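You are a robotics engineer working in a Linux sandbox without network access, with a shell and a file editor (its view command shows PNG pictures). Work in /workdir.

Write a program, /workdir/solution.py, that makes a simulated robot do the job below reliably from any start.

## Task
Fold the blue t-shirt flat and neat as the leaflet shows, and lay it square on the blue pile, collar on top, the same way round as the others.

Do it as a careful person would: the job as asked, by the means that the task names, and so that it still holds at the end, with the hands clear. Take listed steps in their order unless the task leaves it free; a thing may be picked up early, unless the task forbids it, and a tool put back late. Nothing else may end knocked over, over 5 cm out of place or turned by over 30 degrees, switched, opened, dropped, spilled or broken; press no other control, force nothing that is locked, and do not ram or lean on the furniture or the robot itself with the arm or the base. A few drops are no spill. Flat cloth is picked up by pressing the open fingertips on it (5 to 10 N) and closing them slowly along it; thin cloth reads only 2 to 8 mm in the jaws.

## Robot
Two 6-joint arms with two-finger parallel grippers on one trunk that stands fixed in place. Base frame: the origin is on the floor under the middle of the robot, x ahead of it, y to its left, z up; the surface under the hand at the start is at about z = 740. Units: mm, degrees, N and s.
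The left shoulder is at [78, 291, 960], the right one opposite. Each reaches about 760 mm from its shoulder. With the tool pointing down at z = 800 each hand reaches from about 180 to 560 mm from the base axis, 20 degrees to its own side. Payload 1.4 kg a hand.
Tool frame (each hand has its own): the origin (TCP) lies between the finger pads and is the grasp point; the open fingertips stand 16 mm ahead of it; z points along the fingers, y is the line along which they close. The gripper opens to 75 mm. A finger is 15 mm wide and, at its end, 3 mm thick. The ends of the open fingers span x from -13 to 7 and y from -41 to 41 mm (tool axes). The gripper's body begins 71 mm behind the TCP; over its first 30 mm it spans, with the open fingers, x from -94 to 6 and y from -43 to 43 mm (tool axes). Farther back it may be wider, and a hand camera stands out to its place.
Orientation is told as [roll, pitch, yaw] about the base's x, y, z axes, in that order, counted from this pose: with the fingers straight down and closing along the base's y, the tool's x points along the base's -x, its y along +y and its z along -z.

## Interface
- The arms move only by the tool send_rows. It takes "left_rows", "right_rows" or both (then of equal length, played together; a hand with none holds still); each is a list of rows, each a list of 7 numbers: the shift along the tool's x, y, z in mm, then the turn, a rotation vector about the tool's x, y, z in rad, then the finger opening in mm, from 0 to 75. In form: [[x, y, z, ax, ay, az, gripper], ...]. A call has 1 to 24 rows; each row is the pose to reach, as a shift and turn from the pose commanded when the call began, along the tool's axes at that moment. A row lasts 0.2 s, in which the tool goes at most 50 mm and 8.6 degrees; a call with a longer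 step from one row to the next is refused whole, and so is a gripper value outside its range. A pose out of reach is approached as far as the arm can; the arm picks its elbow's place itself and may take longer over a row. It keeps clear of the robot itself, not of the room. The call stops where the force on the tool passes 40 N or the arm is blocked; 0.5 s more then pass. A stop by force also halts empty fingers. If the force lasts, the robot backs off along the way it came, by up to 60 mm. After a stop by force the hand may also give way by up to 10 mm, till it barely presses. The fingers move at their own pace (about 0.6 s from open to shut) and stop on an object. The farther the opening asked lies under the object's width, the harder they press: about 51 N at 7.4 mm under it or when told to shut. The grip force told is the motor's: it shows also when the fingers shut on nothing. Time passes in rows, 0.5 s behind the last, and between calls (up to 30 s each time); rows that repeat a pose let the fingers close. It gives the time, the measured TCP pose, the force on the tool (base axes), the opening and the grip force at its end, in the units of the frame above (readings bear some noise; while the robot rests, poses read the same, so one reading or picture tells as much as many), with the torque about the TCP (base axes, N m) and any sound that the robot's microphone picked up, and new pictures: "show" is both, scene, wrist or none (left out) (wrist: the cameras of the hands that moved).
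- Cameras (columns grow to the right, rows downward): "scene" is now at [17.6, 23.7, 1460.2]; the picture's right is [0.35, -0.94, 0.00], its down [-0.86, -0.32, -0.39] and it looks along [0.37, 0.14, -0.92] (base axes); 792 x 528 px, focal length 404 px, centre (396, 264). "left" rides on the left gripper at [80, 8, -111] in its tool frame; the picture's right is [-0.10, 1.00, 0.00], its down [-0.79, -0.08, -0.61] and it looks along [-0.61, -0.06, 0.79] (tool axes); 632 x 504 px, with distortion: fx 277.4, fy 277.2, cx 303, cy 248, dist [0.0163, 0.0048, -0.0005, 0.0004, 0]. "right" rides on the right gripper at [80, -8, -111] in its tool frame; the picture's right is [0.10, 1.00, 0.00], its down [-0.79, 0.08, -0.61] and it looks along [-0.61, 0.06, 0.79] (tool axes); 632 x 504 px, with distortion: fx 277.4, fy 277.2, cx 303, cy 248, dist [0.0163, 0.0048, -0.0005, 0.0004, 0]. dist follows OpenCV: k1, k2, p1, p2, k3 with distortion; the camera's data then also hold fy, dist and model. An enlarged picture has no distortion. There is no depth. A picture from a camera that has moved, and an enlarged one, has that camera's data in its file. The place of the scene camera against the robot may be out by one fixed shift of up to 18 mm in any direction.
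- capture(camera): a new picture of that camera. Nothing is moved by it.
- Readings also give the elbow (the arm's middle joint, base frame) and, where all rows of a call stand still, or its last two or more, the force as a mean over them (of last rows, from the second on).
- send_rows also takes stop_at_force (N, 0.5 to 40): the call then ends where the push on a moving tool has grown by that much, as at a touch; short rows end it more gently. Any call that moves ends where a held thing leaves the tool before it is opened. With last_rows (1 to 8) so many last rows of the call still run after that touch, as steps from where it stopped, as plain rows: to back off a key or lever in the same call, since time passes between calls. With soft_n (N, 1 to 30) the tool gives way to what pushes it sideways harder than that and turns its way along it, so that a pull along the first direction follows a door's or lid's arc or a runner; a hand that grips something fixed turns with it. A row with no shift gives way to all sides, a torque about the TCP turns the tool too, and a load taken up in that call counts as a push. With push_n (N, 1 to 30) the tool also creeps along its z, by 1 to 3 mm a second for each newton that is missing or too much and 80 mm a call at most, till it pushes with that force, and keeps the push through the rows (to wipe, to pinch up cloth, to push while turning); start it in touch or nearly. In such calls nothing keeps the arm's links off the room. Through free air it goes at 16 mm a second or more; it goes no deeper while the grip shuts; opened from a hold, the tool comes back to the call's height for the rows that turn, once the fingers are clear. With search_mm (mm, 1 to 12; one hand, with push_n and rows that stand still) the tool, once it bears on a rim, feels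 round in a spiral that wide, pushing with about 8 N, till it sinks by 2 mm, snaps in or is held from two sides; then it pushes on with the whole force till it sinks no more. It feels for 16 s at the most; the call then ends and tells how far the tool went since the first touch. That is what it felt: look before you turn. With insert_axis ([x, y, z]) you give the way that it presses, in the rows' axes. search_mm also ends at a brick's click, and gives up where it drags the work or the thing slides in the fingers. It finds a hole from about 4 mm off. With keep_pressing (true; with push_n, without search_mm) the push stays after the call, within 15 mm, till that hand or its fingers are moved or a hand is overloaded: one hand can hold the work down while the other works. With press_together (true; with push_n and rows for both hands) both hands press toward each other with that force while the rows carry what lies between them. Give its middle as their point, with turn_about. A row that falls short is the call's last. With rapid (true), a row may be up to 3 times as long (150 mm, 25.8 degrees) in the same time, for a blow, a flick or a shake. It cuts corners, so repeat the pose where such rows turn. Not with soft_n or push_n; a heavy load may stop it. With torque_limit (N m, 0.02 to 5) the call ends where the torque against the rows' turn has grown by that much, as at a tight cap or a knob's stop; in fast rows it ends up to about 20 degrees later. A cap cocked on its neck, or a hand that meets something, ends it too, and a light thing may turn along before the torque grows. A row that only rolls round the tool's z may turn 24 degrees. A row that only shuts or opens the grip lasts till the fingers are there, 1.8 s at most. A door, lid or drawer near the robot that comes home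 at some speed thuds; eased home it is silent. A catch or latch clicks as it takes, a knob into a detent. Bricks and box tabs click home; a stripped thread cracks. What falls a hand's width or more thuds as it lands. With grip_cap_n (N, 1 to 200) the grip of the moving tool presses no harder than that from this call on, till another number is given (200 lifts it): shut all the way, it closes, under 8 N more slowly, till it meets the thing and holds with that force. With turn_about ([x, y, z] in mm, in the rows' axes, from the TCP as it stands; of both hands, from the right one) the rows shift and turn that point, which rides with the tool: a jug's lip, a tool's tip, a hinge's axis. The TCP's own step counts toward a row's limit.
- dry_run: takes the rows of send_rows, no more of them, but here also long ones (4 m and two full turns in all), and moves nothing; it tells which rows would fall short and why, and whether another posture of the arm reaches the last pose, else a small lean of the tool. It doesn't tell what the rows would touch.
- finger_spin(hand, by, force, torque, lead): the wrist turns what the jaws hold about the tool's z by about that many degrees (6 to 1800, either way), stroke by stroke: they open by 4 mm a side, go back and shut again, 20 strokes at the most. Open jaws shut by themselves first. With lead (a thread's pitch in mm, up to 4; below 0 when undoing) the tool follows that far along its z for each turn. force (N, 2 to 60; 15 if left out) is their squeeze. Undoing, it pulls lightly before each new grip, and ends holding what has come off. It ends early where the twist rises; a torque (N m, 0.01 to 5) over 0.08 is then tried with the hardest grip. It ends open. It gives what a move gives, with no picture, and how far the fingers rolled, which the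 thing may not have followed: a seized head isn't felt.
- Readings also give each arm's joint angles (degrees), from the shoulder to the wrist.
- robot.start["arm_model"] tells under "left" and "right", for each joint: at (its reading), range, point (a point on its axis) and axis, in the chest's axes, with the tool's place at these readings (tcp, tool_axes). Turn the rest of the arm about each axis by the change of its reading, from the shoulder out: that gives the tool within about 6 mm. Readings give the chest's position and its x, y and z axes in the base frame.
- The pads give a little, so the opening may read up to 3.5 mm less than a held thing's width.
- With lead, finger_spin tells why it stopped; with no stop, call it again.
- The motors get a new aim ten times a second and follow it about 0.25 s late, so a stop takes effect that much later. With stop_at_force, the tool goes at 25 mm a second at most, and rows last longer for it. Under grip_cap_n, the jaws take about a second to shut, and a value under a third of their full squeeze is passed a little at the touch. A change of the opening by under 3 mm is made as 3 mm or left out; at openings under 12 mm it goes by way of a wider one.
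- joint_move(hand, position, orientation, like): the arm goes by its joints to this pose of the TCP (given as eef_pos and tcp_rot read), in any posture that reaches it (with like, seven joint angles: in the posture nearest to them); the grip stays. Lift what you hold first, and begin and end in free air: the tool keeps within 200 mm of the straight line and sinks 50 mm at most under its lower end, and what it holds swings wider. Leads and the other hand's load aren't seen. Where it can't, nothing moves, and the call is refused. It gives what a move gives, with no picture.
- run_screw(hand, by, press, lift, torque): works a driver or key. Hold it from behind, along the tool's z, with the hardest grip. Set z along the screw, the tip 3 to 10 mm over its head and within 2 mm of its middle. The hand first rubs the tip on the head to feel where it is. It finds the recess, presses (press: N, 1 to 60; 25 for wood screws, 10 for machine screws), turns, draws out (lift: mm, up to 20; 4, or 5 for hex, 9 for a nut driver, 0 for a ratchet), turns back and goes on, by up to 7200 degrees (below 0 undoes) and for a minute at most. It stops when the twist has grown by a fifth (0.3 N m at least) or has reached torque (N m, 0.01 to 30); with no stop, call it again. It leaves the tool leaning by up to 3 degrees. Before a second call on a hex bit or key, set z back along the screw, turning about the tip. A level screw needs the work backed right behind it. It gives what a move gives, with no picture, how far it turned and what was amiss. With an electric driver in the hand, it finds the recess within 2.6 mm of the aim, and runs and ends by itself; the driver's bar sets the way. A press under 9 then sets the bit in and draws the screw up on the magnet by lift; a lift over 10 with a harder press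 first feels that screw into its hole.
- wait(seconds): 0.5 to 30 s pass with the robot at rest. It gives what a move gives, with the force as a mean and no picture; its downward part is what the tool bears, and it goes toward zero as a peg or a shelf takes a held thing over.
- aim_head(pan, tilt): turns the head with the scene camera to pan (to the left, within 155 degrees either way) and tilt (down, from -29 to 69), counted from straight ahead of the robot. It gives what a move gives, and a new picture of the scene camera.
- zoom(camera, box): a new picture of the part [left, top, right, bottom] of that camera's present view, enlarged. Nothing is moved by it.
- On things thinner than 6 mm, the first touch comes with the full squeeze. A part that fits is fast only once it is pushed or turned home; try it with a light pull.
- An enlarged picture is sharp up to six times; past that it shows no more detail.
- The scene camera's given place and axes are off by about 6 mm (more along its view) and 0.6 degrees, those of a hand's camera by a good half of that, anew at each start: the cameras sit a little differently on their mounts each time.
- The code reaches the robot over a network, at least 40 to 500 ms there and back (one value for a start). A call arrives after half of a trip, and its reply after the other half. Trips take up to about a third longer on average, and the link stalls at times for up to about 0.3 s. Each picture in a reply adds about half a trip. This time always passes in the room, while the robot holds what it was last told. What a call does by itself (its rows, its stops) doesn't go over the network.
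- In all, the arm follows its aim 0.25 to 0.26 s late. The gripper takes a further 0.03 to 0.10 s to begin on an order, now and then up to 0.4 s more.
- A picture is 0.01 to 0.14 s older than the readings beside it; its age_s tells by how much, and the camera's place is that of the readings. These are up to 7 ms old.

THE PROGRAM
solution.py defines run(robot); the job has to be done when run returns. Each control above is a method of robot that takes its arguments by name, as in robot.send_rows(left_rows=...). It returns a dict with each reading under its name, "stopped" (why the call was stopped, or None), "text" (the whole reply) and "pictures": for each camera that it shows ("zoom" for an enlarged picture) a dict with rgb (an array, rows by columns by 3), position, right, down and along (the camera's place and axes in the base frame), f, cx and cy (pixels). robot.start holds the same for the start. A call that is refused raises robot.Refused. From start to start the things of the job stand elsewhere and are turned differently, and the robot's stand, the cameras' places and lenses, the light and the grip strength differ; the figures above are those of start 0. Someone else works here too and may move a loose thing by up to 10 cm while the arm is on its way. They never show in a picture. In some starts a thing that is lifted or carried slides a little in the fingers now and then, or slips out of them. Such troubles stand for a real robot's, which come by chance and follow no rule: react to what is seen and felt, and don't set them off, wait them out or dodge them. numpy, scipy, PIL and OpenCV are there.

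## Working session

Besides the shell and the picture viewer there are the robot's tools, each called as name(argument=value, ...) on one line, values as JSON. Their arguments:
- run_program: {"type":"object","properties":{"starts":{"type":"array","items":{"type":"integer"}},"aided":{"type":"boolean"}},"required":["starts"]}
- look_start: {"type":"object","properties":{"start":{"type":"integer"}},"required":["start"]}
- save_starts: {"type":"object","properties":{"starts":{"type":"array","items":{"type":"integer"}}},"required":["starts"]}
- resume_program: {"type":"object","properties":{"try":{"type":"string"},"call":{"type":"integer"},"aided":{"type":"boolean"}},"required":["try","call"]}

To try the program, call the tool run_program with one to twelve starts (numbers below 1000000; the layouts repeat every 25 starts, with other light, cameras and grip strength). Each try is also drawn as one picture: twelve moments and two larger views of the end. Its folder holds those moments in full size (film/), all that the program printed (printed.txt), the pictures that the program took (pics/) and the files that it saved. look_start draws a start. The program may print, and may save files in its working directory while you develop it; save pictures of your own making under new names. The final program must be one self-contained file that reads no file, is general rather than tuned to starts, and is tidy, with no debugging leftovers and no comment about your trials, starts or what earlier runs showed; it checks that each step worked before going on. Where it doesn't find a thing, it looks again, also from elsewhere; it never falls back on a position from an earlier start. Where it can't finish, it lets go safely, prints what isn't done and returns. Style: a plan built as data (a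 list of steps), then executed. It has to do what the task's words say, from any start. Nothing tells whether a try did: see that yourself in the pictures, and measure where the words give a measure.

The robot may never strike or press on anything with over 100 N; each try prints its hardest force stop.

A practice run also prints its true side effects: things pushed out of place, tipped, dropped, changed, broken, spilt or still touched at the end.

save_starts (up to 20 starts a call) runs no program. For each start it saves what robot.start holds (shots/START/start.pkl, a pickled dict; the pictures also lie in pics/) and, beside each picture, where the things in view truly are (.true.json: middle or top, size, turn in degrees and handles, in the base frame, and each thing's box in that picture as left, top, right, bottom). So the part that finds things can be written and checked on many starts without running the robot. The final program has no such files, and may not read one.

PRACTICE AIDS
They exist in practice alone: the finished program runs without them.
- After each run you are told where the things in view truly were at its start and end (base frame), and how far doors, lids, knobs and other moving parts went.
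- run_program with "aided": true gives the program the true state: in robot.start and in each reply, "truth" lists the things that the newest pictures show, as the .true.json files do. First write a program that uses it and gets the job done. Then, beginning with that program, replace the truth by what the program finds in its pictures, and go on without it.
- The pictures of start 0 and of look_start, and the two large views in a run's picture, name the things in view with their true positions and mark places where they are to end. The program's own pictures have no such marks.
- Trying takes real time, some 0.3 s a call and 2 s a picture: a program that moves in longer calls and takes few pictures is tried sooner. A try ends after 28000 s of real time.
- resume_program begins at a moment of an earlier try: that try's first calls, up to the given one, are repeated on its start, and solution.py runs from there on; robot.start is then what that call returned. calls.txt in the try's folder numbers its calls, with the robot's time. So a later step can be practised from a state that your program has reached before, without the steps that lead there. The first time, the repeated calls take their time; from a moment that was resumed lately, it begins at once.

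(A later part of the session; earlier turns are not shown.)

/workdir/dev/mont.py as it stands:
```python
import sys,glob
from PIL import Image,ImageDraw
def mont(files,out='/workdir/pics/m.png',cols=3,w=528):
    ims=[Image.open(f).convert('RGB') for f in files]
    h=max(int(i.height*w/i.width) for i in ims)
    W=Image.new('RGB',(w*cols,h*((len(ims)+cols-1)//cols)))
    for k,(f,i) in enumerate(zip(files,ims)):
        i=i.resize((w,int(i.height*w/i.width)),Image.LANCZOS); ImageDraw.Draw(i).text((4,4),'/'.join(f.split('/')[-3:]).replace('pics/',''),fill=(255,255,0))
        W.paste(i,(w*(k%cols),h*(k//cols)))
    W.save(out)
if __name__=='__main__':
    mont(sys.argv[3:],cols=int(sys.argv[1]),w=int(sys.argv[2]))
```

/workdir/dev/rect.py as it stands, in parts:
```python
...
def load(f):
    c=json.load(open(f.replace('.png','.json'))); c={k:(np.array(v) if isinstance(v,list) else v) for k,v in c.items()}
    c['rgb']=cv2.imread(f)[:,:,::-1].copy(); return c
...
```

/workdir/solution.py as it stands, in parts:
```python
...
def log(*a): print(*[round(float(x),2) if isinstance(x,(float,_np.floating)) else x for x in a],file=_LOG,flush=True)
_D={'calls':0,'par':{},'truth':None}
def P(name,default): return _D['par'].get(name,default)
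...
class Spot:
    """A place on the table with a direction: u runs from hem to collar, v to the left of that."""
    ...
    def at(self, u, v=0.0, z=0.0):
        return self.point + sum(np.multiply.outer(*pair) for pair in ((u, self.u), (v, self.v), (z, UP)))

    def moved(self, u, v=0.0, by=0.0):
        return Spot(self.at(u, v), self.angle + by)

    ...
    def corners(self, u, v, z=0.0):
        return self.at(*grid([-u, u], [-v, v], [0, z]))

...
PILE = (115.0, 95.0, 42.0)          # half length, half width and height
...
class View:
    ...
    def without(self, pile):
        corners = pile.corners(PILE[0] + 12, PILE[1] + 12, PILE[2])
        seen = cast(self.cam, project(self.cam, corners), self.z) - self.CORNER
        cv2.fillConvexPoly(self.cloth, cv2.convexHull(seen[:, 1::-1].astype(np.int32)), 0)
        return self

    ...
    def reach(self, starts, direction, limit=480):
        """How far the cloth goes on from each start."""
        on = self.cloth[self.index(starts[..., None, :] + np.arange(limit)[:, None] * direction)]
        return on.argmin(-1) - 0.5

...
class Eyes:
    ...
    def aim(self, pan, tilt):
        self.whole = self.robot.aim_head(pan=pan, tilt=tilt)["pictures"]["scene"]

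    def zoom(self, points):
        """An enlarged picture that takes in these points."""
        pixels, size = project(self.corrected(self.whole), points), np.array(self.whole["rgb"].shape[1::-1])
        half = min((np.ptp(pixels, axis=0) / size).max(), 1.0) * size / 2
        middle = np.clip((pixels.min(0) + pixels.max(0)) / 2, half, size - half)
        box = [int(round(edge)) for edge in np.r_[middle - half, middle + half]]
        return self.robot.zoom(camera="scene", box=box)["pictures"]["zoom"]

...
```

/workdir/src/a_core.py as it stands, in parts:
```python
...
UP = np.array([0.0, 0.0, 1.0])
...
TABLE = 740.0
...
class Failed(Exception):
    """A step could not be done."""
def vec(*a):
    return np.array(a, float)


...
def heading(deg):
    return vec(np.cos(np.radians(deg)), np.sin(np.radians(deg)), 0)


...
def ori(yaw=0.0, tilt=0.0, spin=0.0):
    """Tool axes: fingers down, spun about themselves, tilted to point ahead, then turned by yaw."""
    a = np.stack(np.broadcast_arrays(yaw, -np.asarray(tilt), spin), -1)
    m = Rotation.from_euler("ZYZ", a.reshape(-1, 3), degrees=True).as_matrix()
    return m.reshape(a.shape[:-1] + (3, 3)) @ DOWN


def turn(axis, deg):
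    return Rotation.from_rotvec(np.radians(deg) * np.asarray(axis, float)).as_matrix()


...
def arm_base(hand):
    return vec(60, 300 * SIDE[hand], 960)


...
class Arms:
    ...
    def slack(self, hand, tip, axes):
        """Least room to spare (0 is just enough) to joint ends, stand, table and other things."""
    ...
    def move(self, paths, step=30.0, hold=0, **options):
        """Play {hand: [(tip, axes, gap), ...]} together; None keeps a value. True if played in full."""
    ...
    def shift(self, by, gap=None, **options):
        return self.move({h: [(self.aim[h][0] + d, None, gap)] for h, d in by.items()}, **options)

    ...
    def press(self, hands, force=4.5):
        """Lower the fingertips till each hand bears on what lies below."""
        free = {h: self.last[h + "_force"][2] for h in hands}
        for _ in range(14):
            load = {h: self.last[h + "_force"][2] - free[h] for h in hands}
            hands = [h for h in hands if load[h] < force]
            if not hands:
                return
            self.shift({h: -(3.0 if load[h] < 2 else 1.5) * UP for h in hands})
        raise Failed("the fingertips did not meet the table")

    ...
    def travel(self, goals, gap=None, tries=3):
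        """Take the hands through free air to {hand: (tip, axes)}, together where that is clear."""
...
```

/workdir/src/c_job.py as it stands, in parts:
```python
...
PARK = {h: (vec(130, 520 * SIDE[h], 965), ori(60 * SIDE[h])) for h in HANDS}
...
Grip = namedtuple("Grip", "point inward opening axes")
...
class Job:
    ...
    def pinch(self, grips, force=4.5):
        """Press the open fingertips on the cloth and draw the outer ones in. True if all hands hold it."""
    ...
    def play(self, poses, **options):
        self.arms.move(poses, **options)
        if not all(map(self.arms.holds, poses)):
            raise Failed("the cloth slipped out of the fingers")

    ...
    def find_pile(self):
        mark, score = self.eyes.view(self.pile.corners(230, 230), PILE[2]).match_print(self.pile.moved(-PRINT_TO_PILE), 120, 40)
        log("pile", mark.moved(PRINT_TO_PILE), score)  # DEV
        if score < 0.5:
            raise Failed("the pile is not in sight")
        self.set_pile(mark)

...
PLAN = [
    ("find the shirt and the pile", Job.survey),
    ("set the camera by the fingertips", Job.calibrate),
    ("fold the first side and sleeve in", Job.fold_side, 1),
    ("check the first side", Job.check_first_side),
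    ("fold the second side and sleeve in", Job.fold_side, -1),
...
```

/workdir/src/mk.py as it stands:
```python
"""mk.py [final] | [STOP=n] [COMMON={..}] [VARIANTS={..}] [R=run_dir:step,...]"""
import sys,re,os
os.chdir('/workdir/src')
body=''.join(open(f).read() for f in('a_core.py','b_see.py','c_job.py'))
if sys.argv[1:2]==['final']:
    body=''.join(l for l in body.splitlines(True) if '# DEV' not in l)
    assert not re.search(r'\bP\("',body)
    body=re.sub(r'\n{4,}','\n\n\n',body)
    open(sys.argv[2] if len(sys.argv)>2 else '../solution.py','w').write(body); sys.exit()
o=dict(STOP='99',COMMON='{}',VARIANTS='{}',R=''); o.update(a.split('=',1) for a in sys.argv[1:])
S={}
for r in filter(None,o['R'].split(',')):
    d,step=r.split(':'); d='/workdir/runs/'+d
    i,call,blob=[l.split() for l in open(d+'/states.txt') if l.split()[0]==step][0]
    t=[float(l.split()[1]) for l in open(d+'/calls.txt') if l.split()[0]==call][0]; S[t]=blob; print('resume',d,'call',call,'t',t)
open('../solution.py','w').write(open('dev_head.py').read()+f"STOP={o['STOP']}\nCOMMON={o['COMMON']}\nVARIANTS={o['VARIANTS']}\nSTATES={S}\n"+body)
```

View /workdir/pics/m.png

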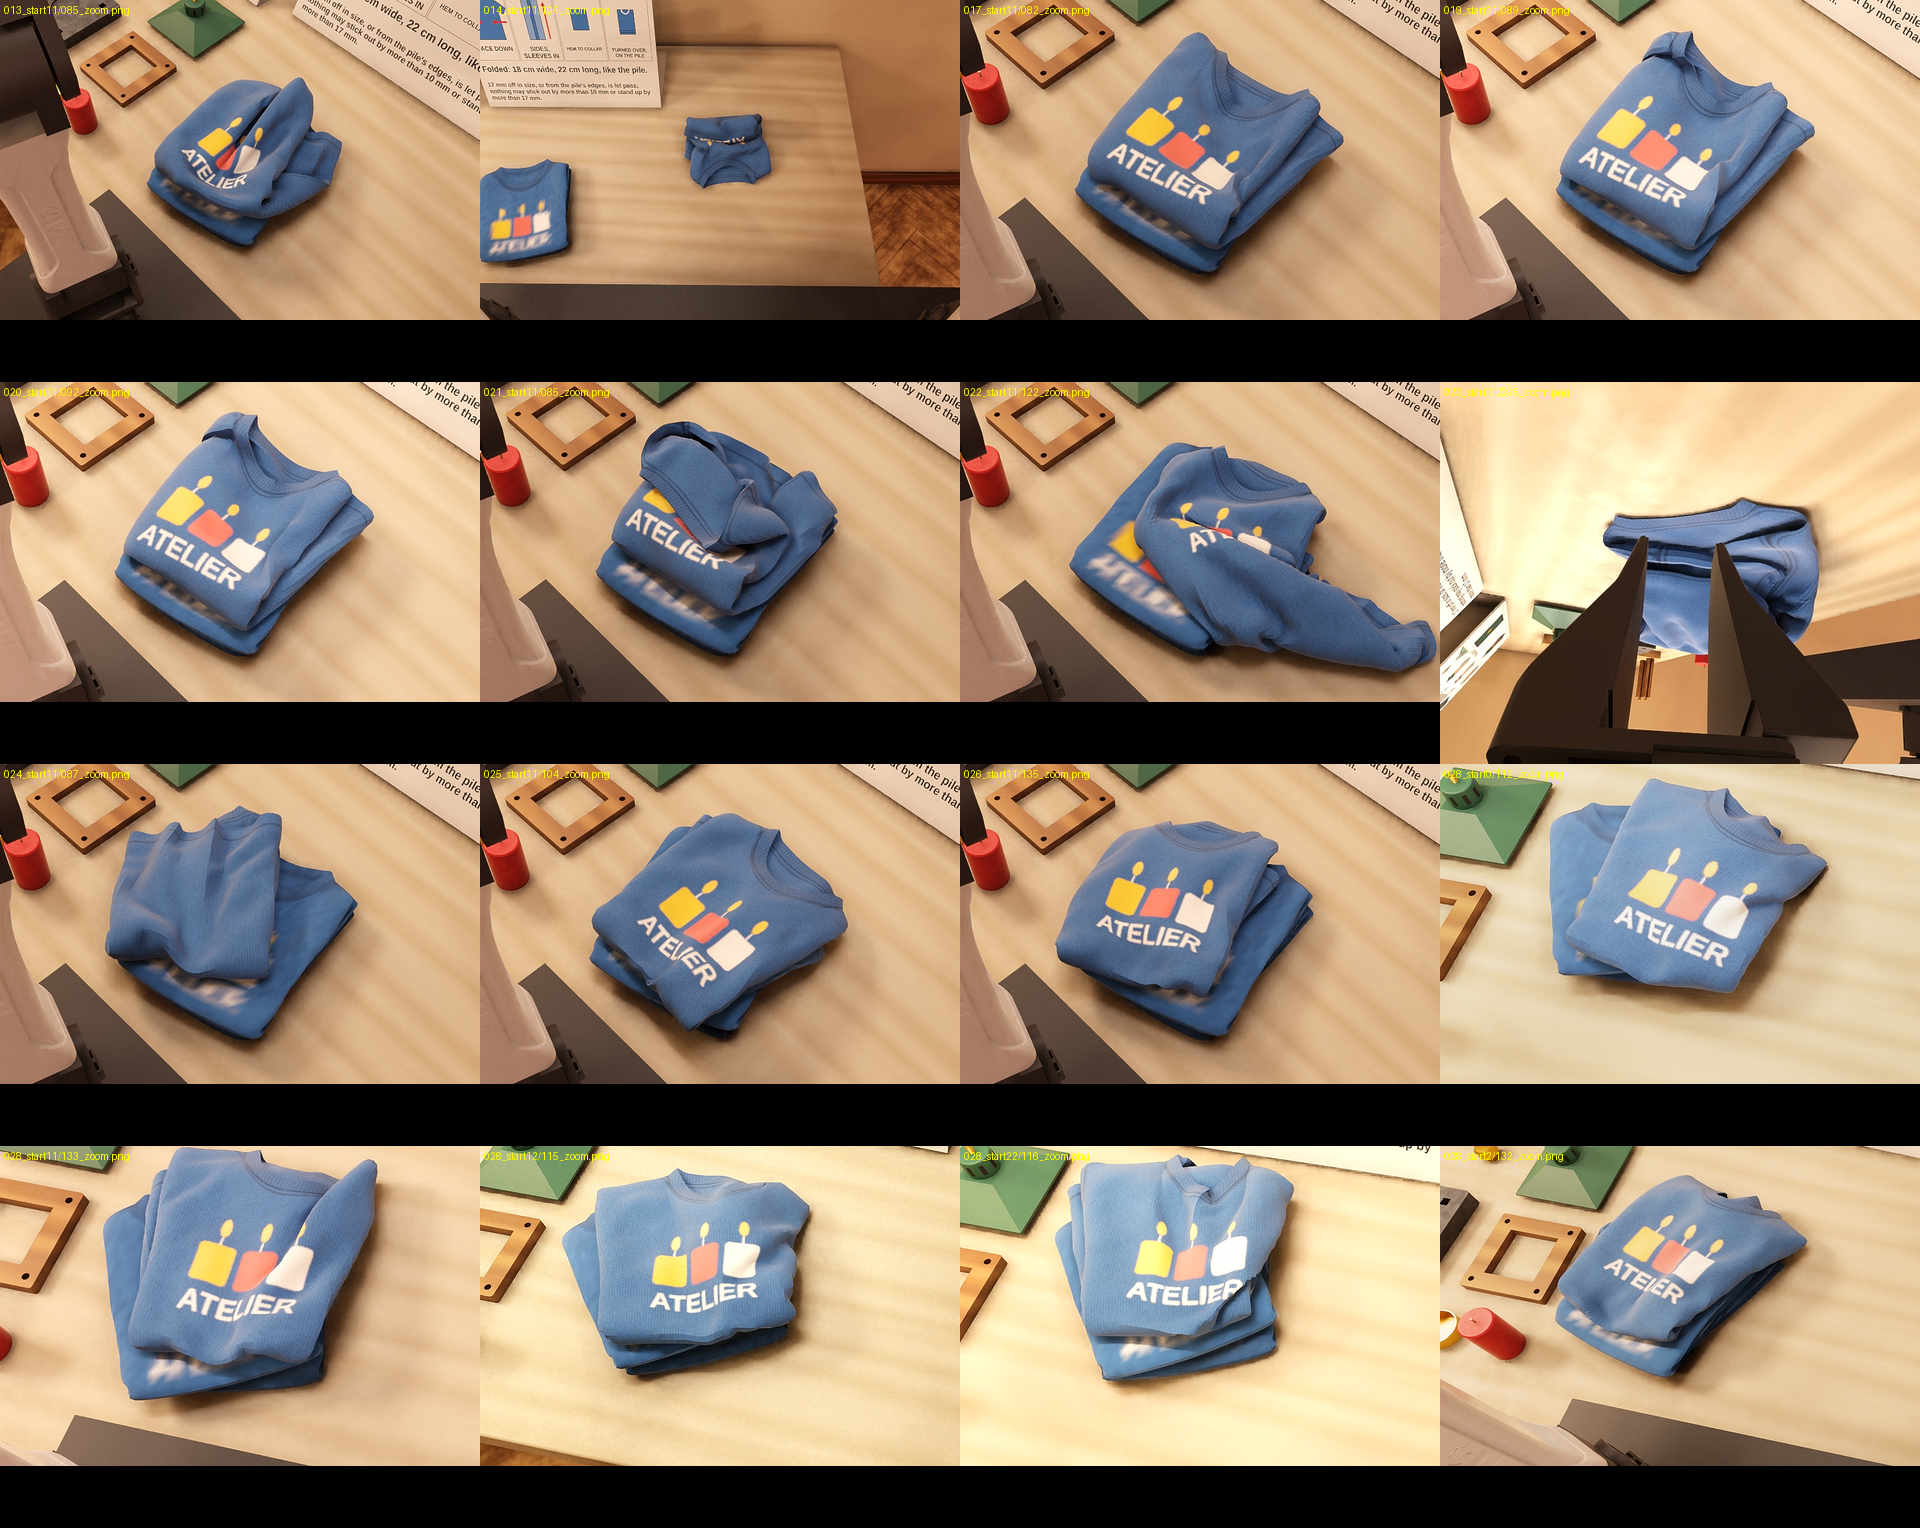

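```bash
cd /workdir/src; cp c_job.py ../dev/c_job_tow.py; cat > x_dev.py <<'EOF'
def snap(job,cams='z'):
    r=job.arms.robot
    if 'z' in cams: job.eyes.zoom(job.pile.corners(190,190,130)+PILE[2]*UP)
    if 'r' in cams: r.r.zoom(camera='right',box=[123,60,483,346]); _D['calls']+=1
def split(job,poses,cuts,step):
    pics=P('pics','')
    for a,b in zip([0]+cuts,cuts+[None]) if pics else [(0,None)]:
        job.play({'left':poses[a:b]},step=step); snap(job,pics)
def side_over(self):
    arms,packet,pile=self.arms,self.packet,self.pile
    view=self.eyes.view(packet.moved(110).corners(190,190),10).without(pile)
    u=P('SU',112); opening=P('SO',52); out=P('SOUT',8)
    edge=np.median(view.reach(packet.at(u+vec(-15,0,15)),packet.v)); other=np.median(view.reach(packet.at(u+vec(-15,0,15)),-packet.v))
    length=100+np.median(view.reach(packet.at(100,np.linspace(-65,65,9)),packet.u))
    log('edge',edge,other,'length',length)
    self.find_pile(); pile=self.pile
    if 'r' in P('pics',''): arms.travel({'right':(vec(pile.point[0]+60,20,850),ori(105,38))} if 0 else {})
    axes=turn(packet.u,-P('SS',8))@ori(packet.angle)
    if not self.pinch({'left':Grip(packet.at(u,edge+out-opening),-packet.v,opening,axes)},P('SF',4.5)): raise Failed('no pinch')
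    g=opening-out; W=edge+other
    def R(a,tip,roll=0):
        w=(tip-arm_base('left'))*(1,1,0); r=np.linalg.norm(w)
        return turn(np.cross(w/r,UP),np.clip((r-P('R0',440))/4,0,45))@turn(heading(a),roll)@ori(a)
    top=PILE[2]; ue=u-length/2+P('DU',0); ve=-(W/2-g)+P('DV',0)
    p=arms.aim['left'][0]; HL=W-g+P('CLR',40)
    up=p-packet.v*P('IN',40); up[2]=TABLE+top+HL
    start=pile.at(ue,ve+P('RUN',175),top+HL)
    self.play({'left':[(up,R(packet.angle,up),None)]},step=P('VL',20))
    if P('pics',''): self.eyes.zoom(Spot(up,0).corners(170,170,200))
    self.play({'left':[(start,R(pile.angle,start),None)]},step=25,hold=2)
    if 'r' in P('pics',''): arms.travel({'right':(vec(pile.point[0]+110,pile.point[1]-380,850),ori(105,38))})
    snap(self,P('pics',''))
    t=np.linspace(0,1,13); HT=W-g+P('HT',-8); k=P('K',.5); EZ=P('EZ',22)
    v=ve+(P('RUN',175)-10)*(1-k*np.sin(t*np.pi/2)-(1-k)*t); z=top+EZ+(HT-EZ)*(k*np.cos(t*np.pi/2)+(1-k)*(1-t))
    poses=[(q,R(pile.angle,q,P('ROLL',10)*s),None) for q,s in zip(pile.at(ue,v,z),t)]
    log('room',min(float(arms.slack('left',q,r)[0]) for q,r,_ in poses))
    split(self,poses,[3,7],P('VD',30))
    end=arms.aim['left'][0]; rel=P('REL',30); sw=P('SW',25)
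    arms.move({'left':[(None,None,rel)]*2+[(end-pile.v*sw,None,rel),(end-pile.v*sw+60*UP,None,rel)]},step=12)
def end_look(self):
    self.arms.travel({'left':PARK['left']}); self.eyes.zoom(self.pile.corners(170,170,80))
PLAN[9:]=[('side over',side_over),('end',end_look)]
EOF
python3 - <<'EOF'
s=open('/workdir/src/mk.py').read()
s=s.replace('''STATES={S}\\n"+body)''','''STATES={S}\\n"+body+open('x_dev.py').read())''')
open('/workdir/src/mk.py','w').write(s)
s=open('/workdir/src/a_core.py').read()
s=s.replace("self.shift({h: -(3.0 if load[h] < 2 else 1.5) * UP for h in hands})","self.shift({h: -(2.5 if load[h] < 1.5 else 1.2) * UP for h in hands})").replace("for _ in range(14):","for _ in range(18):")
open('/workdir/src/a_core.py','w').write(s)
EOF
python3 mk.py COMMON="{'pics':'zr'}" R=028_start11:9,028_start22:9,028_start12:9,028_start0:9; python3 -m py_compile ../solution.py
```

```text
resume /workdir/runs/028_start11 call 65 t 145.8
resume /workdir/runs/028_start22 call 50 t 113.3
resume /workdir/runs/028_start12 call 48 t 108.5
resume /workdir/runs/028_start0 call 46 t 103.9
```

resume_program(try="028_start11", call=65, aided=true)

```text
start 11: the program crashed; ended at 146 s after 0 calls; force stops 0; side effects: none; picture: runs/029_start11/film.png
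truly, at the start (base frame, mm): blue t-shirt middle [428.0, 0.0, 742.0], its own corners (two of the hem, then the upper outer ends) [[197.0, -166.0, 742.0], [196.0, 167.0, 742.0], [543.0, 253.0, 743.0], [543.0, -252.0, 743.0]], the middle of its top edge [631.0, 0.0, 742.0], 100% lying open; folded blue t-shirt middle [345.0, 402.0, 771.0], turned -78.0 degrees; folded blue t-shirt middle [355.0, 414.0, 750.0], turned -80.0 degrees; leaflet middle [725.0, 355.0, 873.0], turned -90.0 degrees
truly, at the end (base frame, mm): blue t-shirt middle [423.0, -10.0, 754.0], its own corners (two of the hem, then the upper outer ends) [[509.0, -22.0, 747.0], [517.0, 15.0, 752.0], [438.0, -37.0, 761.0], [459.0, 33.0, 753.0]], the middle of its top edge [545.0, 0.0, 742.0], 27% lying open; red pillar candle middle [237.0, 620.0, 771.0], turned 90.0 degrees; candle socket middle [237.0, 705.0, 748.0], turned 90.0 degrees; folded blue t-shirt middle [345.0, 402.0, 771.0], turned -78.0 degrees; folded blue t-shirt middle [355.0, 414.0, 750.0], turned -80.0 degrees; top frame middle [352.0, 660.0, 746.0], turned -90.0 degrees; lantern base middle [357.0, 830.0, 752.0], turned -90.0 degrees
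Traceback (most recent call last):
  File "solution.py", line 909, in run
    job = Job(robot)
  File "solution.py", line 570, in __init__
    self.arms, self.eyes = Arms(robot), Eyes(robot)
                                        ~~~~^^^^^^^
  File "solution.py", line 515, in __init__
    self.robot, self.error, self.whole = robot, np.zeros(3), robot.start["pictures"]["scene"]
                                                             ~~~~~~~~~~~~~~~~~~~~~~~^^^^^^^^^
KeyError: 'scene'
```

resume_program(try="028_start22", call=50, aided=true)

```text
start 22: the program crashed; ended at 114 s after 0 calls; force stops 0; side effects: none; picture: runs/030_start22/film.png
truly, at the start (base frame, mm): blue t-shirt middle [478.0, 50.0, 742.0], its own corners (two of the hem, then the upper outer ends) [[247.0, -117.0, 742.0], [247.0, 216.0, 742.0], [593.0, 302.0, 743.0], [593.0, -202.0, 743.0]], the middle of its top edge [681.0, 50.0, 742.0], 100% lying open; folded blue t-shirt middle [467.0, 448.0, 771.0], turned -66.0 degrees; folded blue t-shirt middle [474.0, 454.0, 750.0], turned -68.0 degrees
truly, at the end (base frame, mm): blue t-shirt middle [432.0, 17.0, 752.0], its own corners (two of the hem, then the upper outer ends) [[527.0, -11.0, 746.0], [528.0, 42.0, 747.0], [470.0, -30.0, 752.0], [472.0, 50.0, 750.0]], the middle of its top edge [552.0, 27.0, 742.0], 29% lying open; red pillar candle middle [287.0, 670.0, 771.0], turned 90.0 degrees; candle socket middle [287.0, 755.0, 748.0], turned 90.0 degrees; folded blue t-shirt middle [467.0, 448.0, 771.0], turned -66.0 degrees; top frame middle [402.0, 710.0, 746.0], turned -90.0 degrees; folded blue t-shirt middle [474.0, 454.0, 750.0], turned -68.0 degrees
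Traceback (most recent call last):
  File "solution.py", line 909, in run
    job = Job(robot)
  File "solution.py", line 570, in __init__
    self.arms, self.eyes = Arms(robot), Eyes(robot)
                                        ~~~~^^^^^^^
  File "solution.py", line 515, in __init__
    self.robot, self.error, self.whole = robot, np.zeros(3), robot.start["pictures"]["scene"]
                                                             ~~~~~~~~~~~~~~~~~~~~~~~^^^^^^^^^
KeyError: 'scene'
```

```bash
ls -la --time-style=full-iso /workdir/runs | tail -3
```

```text
drwxr-xr-x  4 agent agent 4096 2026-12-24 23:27:59.978589667 +0000 028_start8
drwxr-xr-x  4 agent agent 4096 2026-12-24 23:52:27.426651562 +0000 029_start11
drwxr-xr-x  4 agent agent 4096 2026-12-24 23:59:48.698670174 +0000 030_start22
```

```bash
cd /workdir/src; sed -i 's/robot, np.zeros(3), robot.start\["pictures"\]\["scene"\]/robot, np.zeros(3), None/' b_see.py; python3 mk.py COMMON="{'pics':'zr'}" R=028_start11:9,028_start22:9
```

```text
resume /workdir/runs/028_start11 call 65 t 145.8
resume /workdir/runs/028_start22 call 50 t 113.3
```

resume_program(try="028_start11", call=65, aided=true)

```text
start 11: the program ran to its end; ended at 204 s after 29 calls; force stops 0; side effects: none; picture: runs/031_start11/film.png
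truly, at the start (base frame, mm): blue t-shirt middle [428.0, 0.0, 742.0], its own corners (two of the hem, then the upper outer ends) [[197.0, -166.0, 742.0], [196.0, 167.0, 742.0], [543.0, 253.0, 743.0], [543.0, -252.0, 743.0]], the middle of its top edge [631.0, 0.0, 742.0], 100% lying open; folded blue t-shirt middle [345.0, 402.0, 771.0], turned -78.0 degrees; folded blue t-shirt middle [355.0, 414.0, 750.0], turned -80.0 degrees; leaflet middle [725.0, 355.0, 873.0], turned -90.0 degrees
truly, at the end (base frame, mm): blue t-shirt middle [339.0, 399.0, 796.0], its own corners (two of the hem, then the upper outer ends) [[427.0, 491.0, 783.0], [440.0, 383.0, 789.0], [356.0, 434.0, 787.0], [385.0, 374.0, 798.0]], the middle of its top edge [447.0, 435.0, 783.0], 28% lying open; red pillar candle middle [237.0, 620.0, 771.0], turned 90.0 degrees; candle socket middle [237.0, 705.0, 748.0], turned 90.0 degrees; folded blue t-shirt middle [345.0, 402.0, 771.0], turned -78.0 degrees; folded blue t-shirt middle [355.0, 414.0, 750.0], turned -80.0 degrees; top frame middle [352.0, 660.0, 746.0], turned -90.0 degrees; leaflet middle [725.0, 355.0, 873.0], turned -90.0 degrees; lantern base middle [357.0, 830.0, 752.0], turned -90.0 degrees
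The shirt is folded and lies on the pile.
```

resume_program(try="028_start22", call=50, aided=true)

```text
start 22: the program ran to its end; ended at 159 s after 28 calls; force stops 0; side effects: none; picture: runs/032_start22/film.png
truly, at the start (base frame, mm): blue t-shirt middle [478.0, 50.0, 742.0], its own corners (two of the hem, then the upper outer ends) [[247.0, -117.0, 742.0], [247.0, 216.0, 742.0], [593.0, 302.0, 743.0], [593.0, -202.0, 743.0]], the middle of its top edge [681.0, 50.0, 742.0], 100% lying open; folded blue t-shirt middle [467.0, 448.0, 771.0], turned -66.0 degrees; folded blue t-shirt middle [474.0, 454.0, 750.0], turned -68.0 degrees
truly, at the end (base frame, mm): blue t-shirt middle [454.0, 432.0, 801.0], its own corners (two of the hem, then the upper outer ends) [[534.0, 454.0, 783.0], [554.0, 457.0, 789.0], [470.0, 507.0, 803.0], [432.0, 459.0, 790.0]], the middle of its top edge [543.0, 505.0, 788.0], 22% lying open; red pillar candle middle [287.0, 670.0, 771.0], turned 90.0 degrees; candle socket middle [287.0, 755.0, 748.0], turned 90.0 degrees; folded blue t-shirt middle [467.0, 448.0, 771.0], turned -66.0 degrees; top frame middle [402.0, 710.0, 746.0], turned -90.0 degrees; folded blue t-shirt middle [474.0, 454.0, 750.0], turned -68.0 degrees
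The shirt is folded and lies on the pile.
```

```bash
cd /workdir; cut -c1-200 runs/031_start11/log.txt | grep -v "TRUTH pile" | tail -32; python3 dev/mont.py 6 400 $(ls runs/031_start11/pics/*zoom.png | tail -12) $(ls runs/032_start22/pics/*zoom.png | tail -12)
```

```text
pile Spot((341.7,398.1),12.2) 0.86
  t=153.3 l aim [431.4  53.7 795. ] err [-0.6  0.4  0.2] ori [-1.  0. -8.] F [-2.0, 0.9, -0.4] gap 51.7
  t=154.7 l aim [431.4  53.7 751. ] err [-0.7  0.1  1. ] ori [-1.  0. -8.] F [0.2, 0.1, 2.0] gap 51.9
  t=155.9 l aim [431.4  53.7 748.5] err [-1.1 -0.3  1.6] ori [-1.  0. -8.] F [-1.6, 0.4, 2.2] gap 51.9
  t=157.1 l aim [431.4  53.7 746. ] err [-1.1 -0.3  2.3] ori [-1. -0. -8.] F [-1.0, 1.3, 3.4] gap 51.7
  t=158.3 l aim [431.4  53.7 743.5] err [-1.4 -0.9  3.6] ori [-1. -0. -8.] F [-0.9, 1.9, 4.5] gap 51.7
  t=159.5 l aim [431.4  53.7 742.3] err [-1.9 -1.4  4.2] ori [-1. -0. -8.] F [-1.2, 1.7, 6.3] gap 51.7
  t=160.7 l aim [431.4  53.7 741.1] err [-1.9 -1.6  5.3] ori [-1. -0. -8.] F [-0.6, 1.4, 6.7] gap 51.7
  t=163.5 l aim [430.8  27.7 741.1] err [-1.9  3.2  8. ] ori [-2. -1. -8.] F [0.0, 3.3, 12.6] gap 8.5
  t=166.7 l aim [430.  -12.3 944. ] err [ 0.  -0.2  0.3] ori [-1.  9. -7.] F [1.7, -0.6, -1.1] gap 8.3
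zoom call 77 side over
  TRUTH c [429.0, -21.0, 886.0] own [[542.0, -38.0, 782.0], [514.0, -19.0, 937.0], [455.0, -44.0, 859.0], [460.0, -18.0, 933.0]] top 993.0 neck [537.0, -13.0, 889.0] corners [[351.0, -66.0, 805.0], [5
  t=173.2 l aim [316.7 531.8 944. ] err [ 0.2 -0.6 -0.3] ori [12.  0. -0.] F [-0.4, -1.1, -0.7] gap 8.3
  t=174.5 l aim [316.7 531.8 944. ] err [ 0.3 -0.6 -0.3] ori [12.  0. -0.] F [-0.9, -1.8, -0.6] gap 8.3
  t=180.3 r aim [451.7  18.1 850. ] err [-0.1 -0.6  1.7] ori [105.  38.   0.] F [-2.4, -0.8, 1.0] gap 23.8
zoom call 81 side over
  TRUTH c [312.0, 532.0, 886.0] own [[428.0, 492.0, 782.0], [400.0, 552.0, 926.0], [338.0, 516.0, 856.0], [347.0, 544.0, 930.0]] top 987.0 neck [409.0, 573.0, 874.0] corners [[236.0, 589.0, 936.0], [2
room 58.14
  t=183.7 l aim [326.2 487.8 886.8] err [ 0.  -0.9 -0.8] ori [11. -0.  1.] F [1.1, 1.1, 0.2] gap 8.3
zoom call 84 side over
  TRUTH c [319.0, 502.0, 833.0] own [[426.0, 495.0, 788.0], [409.0, 510.0, 868.0], [342.0, 494.0, 797.0], [357.0, 499.0, 872.0]] top 929.0 neck [421.0, 529.0, 820.0] corners [[250.0, 545.0, 879.0], [2
  t=187.0 l aim [339.8 424.7 859.5] err [ 0.2 -0.6  0.2] ori [12. -0.  5.] F [0.6, 0.8, -1.0] gap 8.2
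zoom call 87 side over
  TRUTH c [328.0, 461.0, 824.0] own [[425.0, 491.0, 784.0], [422.0, 452.0, 844.0], [347.0, 475.0, 796.0], [372.0, 436.0, 847.0]] top 903.0 neck [436.0, 477.0, 804.0] corners [[229.0, 492.0, 775.0], [2
  t=190.7 l aim [353.6 360.8 804. ] err [-1.1  0.2  1. ] ori [12. -0. 10.] F [0.6, 1.2, 1.2] gap 8.2
zoom call 90 side over
  TRUTH c [338.0, 410.0, 801.0] own [[427.0, 491.0, 783.0], [434.0, 392.0, 800.0], [356.0, 434.0, 787.0], [384.0, 375.0, 795.0]] top 857.0 neck [446.0, 435.0, 783.0] corners [[227.0, 457.0, 796.0], [2
  t=200.0 l aim [358.9 336.4 864. ] err [-0.7 -0.1 -0.5] ori [12. -0. 10.] F [0.2, 0.7, -0.6] gap 30.3
STEP 10 end call 92 t 200.0
  t=203.5 l aim [130. 520. 965.] err [-0.  -0.1 -1.3] ori [60. -0. -0.] F [0.2, -0.5, -0.4] gap 30.3
zoom call 94 end
  TRUTH c [339.0, 399.0, 796.0] own [[427.0, 491.0, 783.0], [440.0, 383.0, 789.0], [356.0, 434.0, 787.0], [385.0, 374.0, 798.0]] top 833.0 neck [447.0, 435.0, 783.0] corners [[227.0, 457.0, 797.0], [2
```

View /workdir/pics/m.png

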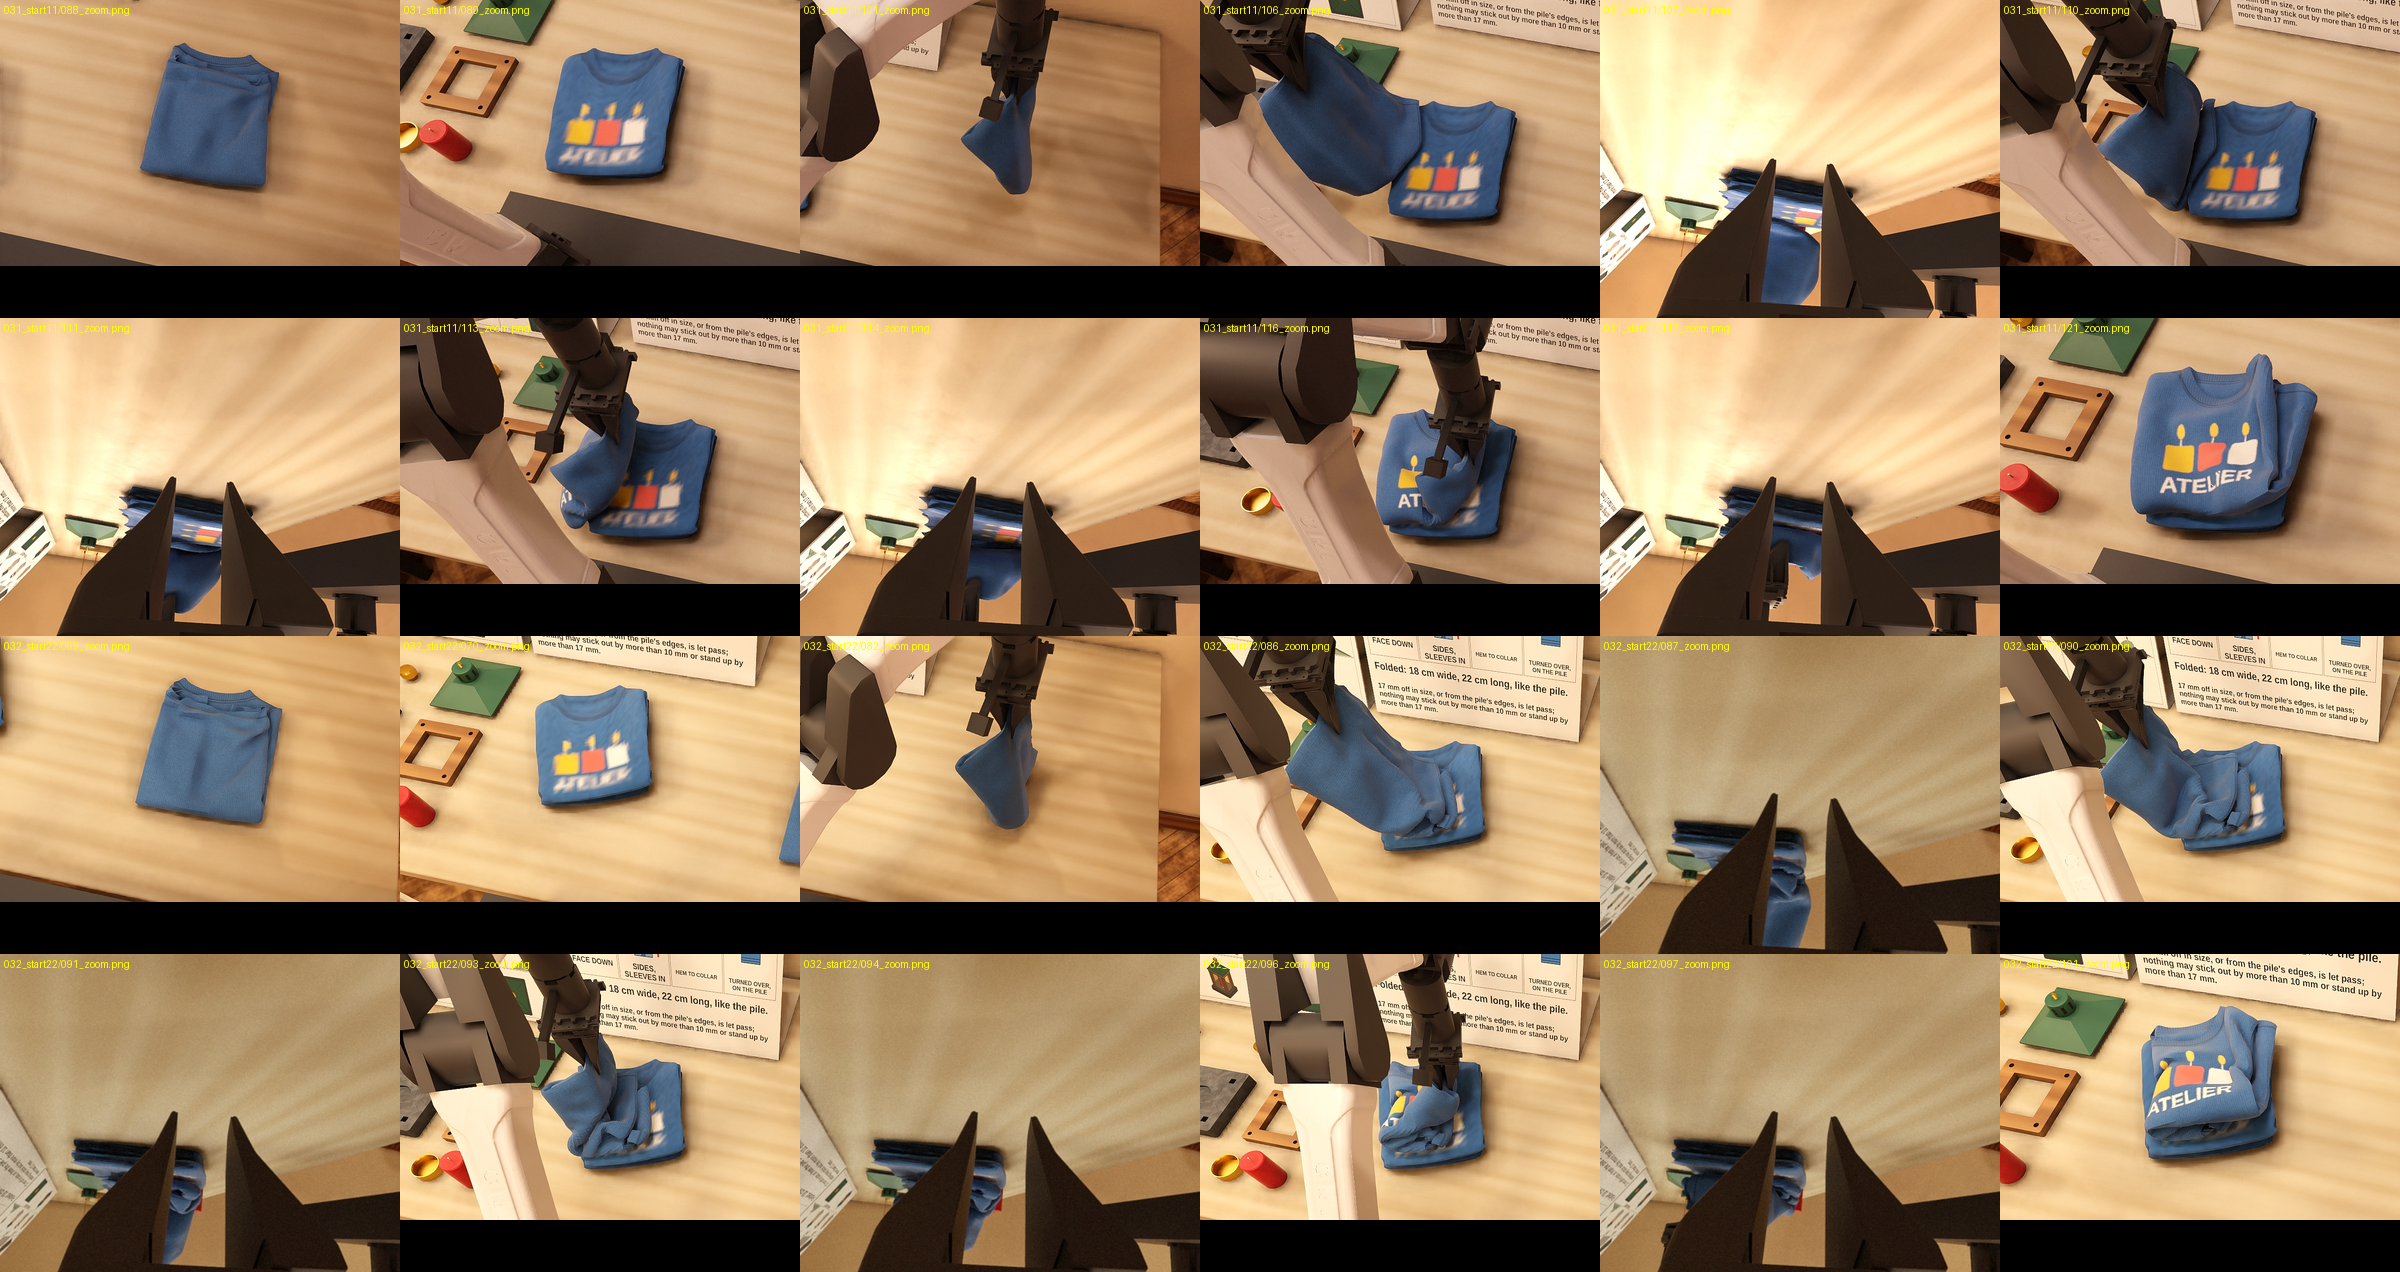

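```bash
cd /workdir; ls -la --time-style=full-iso runs | tail -4; ls runs/013_start11/pics | tail -16; python3 dev/mont.py 4 560 $(ls runs/013_start11/pics/*.png | tail -12)
```

```text
drwxr-xr-x  4 agent agent 4096 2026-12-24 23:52:27.426651562 +0000 029_start11
drwxr-xr-x  4 agent agent 4096 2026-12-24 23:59:48.698670174 +0000 030_start22
drwxr-xr-x  4 agent agent 4096 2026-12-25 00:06:47.758687849 +0000 031_start11
drwxr-xr-x  4 agent agent 4096 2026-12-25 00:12:19.494701841 +0000 032_start22
079_left.json
079_left.png
079_scene.json
079_scene.png
080_left.json
080_left.png
080_scene.json
080_scene.png
081_left.json
081_left.png
081_scene.json
081_scene.png
084_scene.json
084_scene.png
085_zoom.json
085_zoom.png
```

View /workdir/pics/m.png

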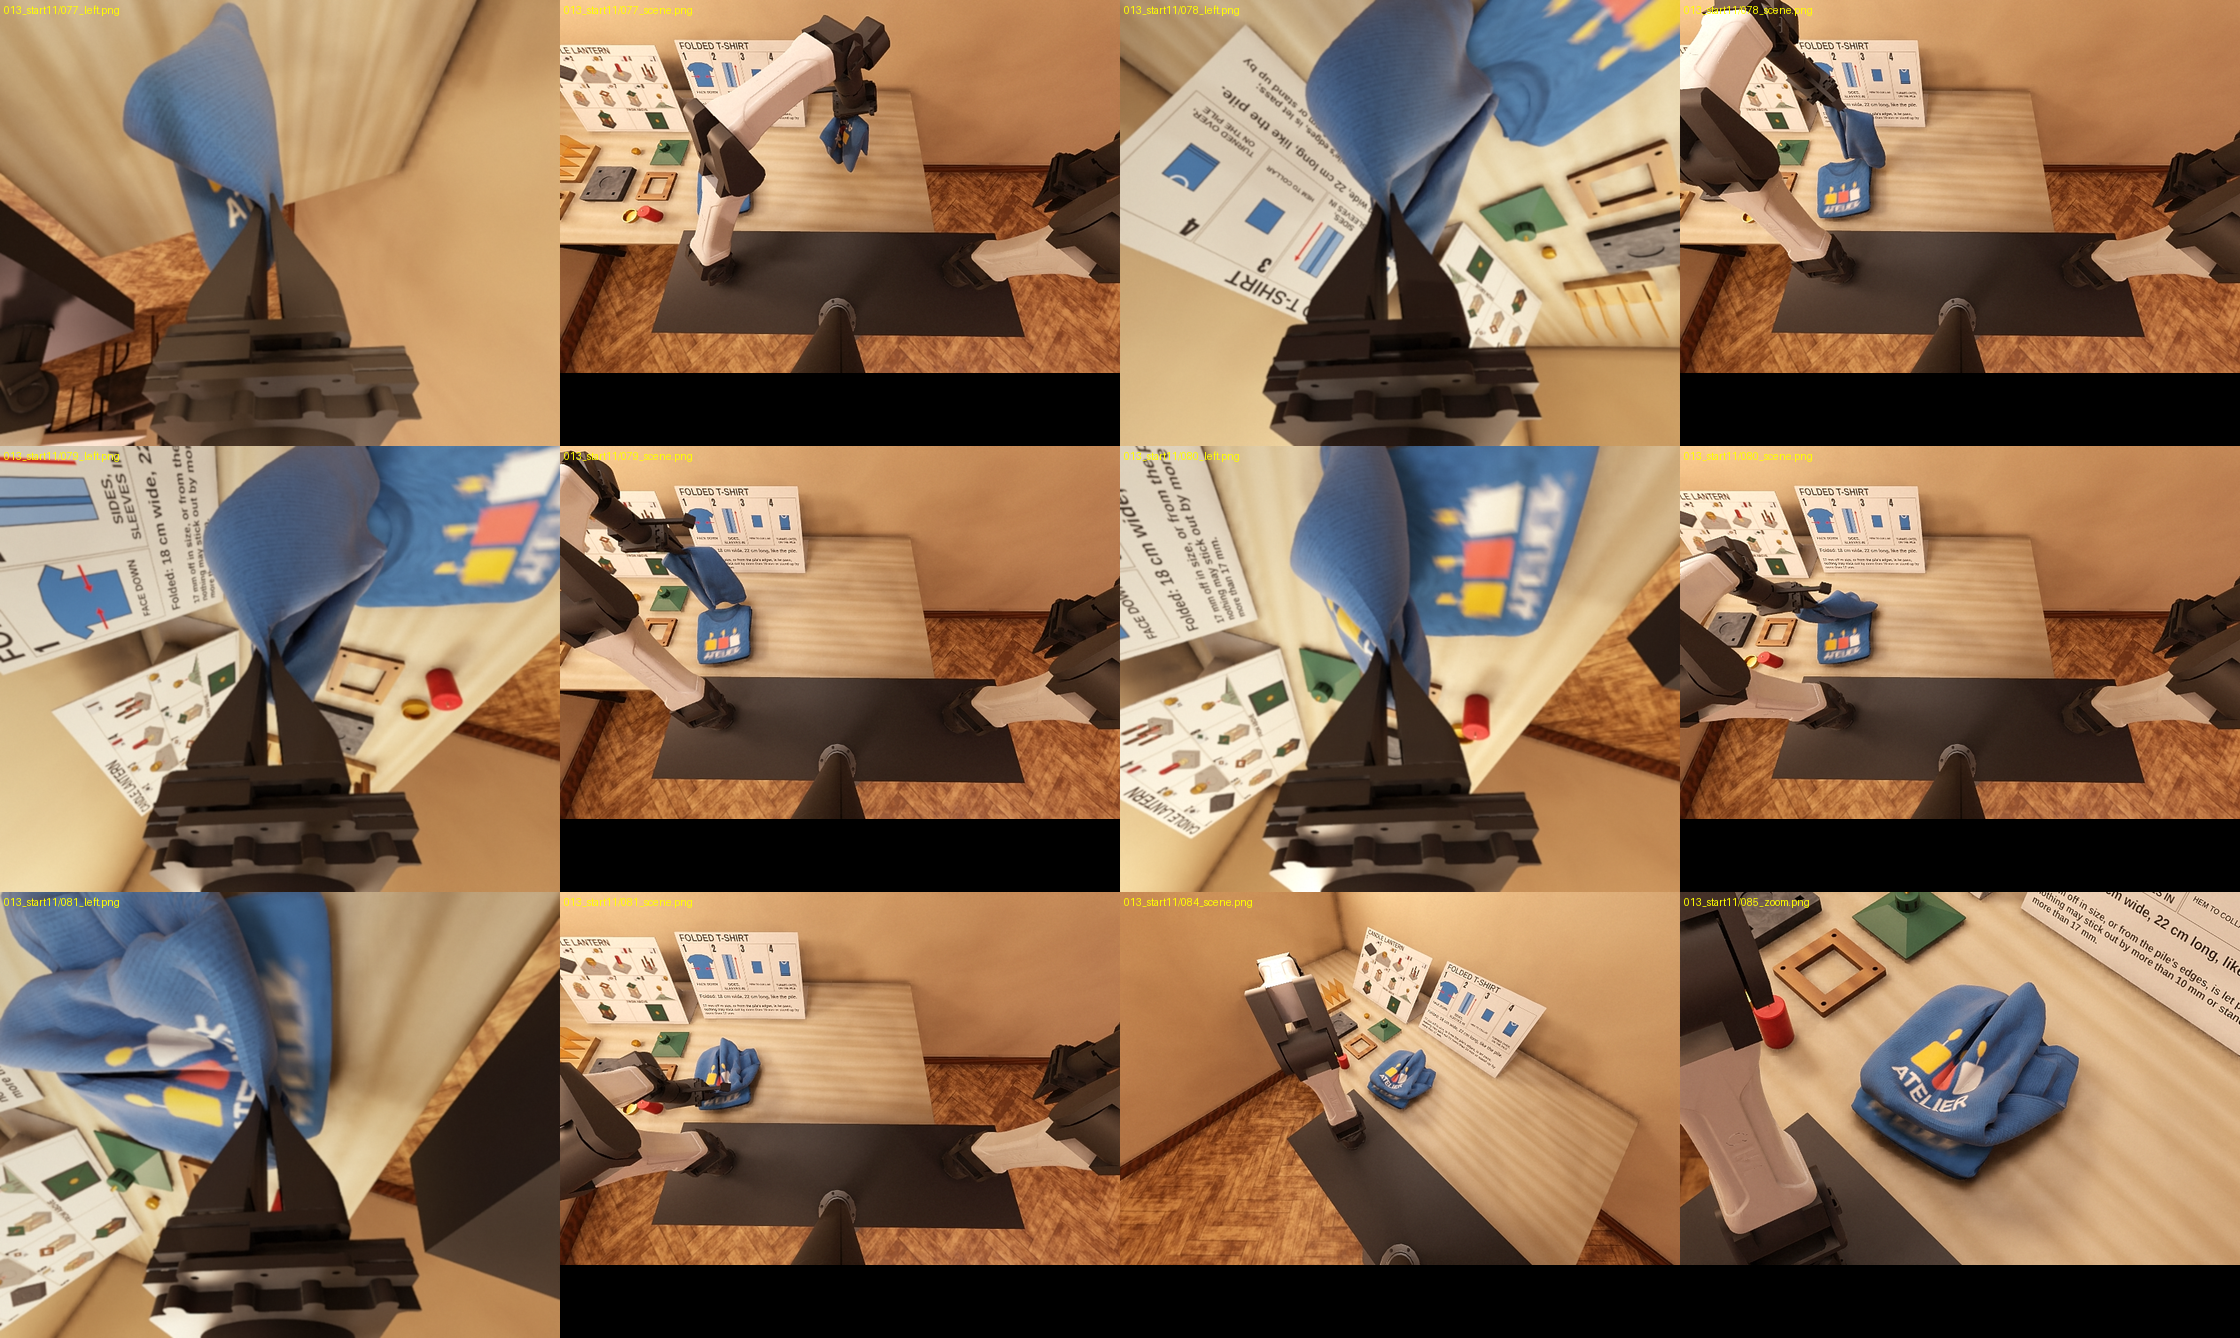

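```bash
cd /workdir; ls runs/022_start11/pics/*.png | tail -22 | xargs -n1 basename | tr '\n' ' '; python3 dev/mont.py 4 560 $(ls runs/022_start11/pics/*zoom.png | head -3) $(ls runs/024_start11/pics/*zoom.png | head -2) $(ls runs/025_start11/pics/*zoom.png | head -3); cat runs/022_start11/printed.txt | head -5; python3 - <<'EOF'
import json,glob
f=sorted(glob.glob('/workdir/shots/11/pics/*scene.true.json')+glob.glob('/workdir/shots/11/*.true.json'))
print(f); 
for t in json.load(open(f[0]))if isinstance(json.load(open(f[0])),list) else json.load(open(f[0])).get('things'): print(t)
EOF
```

```text
066_zoom.png 072_left.png 074_left.png 078_zoom.png 097_left.png 097_right.png 098_left.png 098_right.png 103_zoom.png 109_zoom.png 112_zoom.png 114_zoom.png 116_zoom.png 117_left.png 117_scene.png 118_left.png 118_scene.png 121_scene.png 122_zoom.png ['/workdir/shots/11/pics/000_scene.true.json']
{'name': 'blue t-shirt', 'centre': [428.0, 0.0, 742.0], 'corners': [[196.0, 167.0, 742.0], [197.0, -166.0, 742.0], [543.0, -252.0, 743.0], [543.0, 253.0, 743.0]], 'top_z': 748.0, 'own_corners': [[197.0, -166.0, 742.0], [196.0, 167.0, 742.0], [543.0, 253.0, 743.0], [543.0, -252.0, 743.0]], 'lies_open': 1.0, 'neck': [631.0, 0.0, 742.0], 'box': [252, 187, 438, 355]}
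{'name': 'folded blue t-shirt', 'centre': [345.0, 402.0, 771.0], 'size': [189.0, 229.0, 21.0], 'yaw': -78.0, 'tilt': 0, 'foot_top_z': [761.0, 782.0], 'box': [140, 267, 233, 370]}
{'name': 'folded blue t-shirt', 'centre': [355.0, 414.0, 750.0], 'size': [189.0, 229.0, 21.0], 'yaw': -80.0, 'tilt': 0, 'foot_top_z': [738.0, 762.0], 'box': [167, 272, 232, 368]}
{'name': 'leaflet', 'centre': [725.0, 355.0, 873.0], 'size': [420.0, 193.0, 265.0], 'yaw': -90.0, 'tilt': 0, 'foot_top_z': [740.0, 1005.0], 'box': [60, 84, 292, 231]}
```

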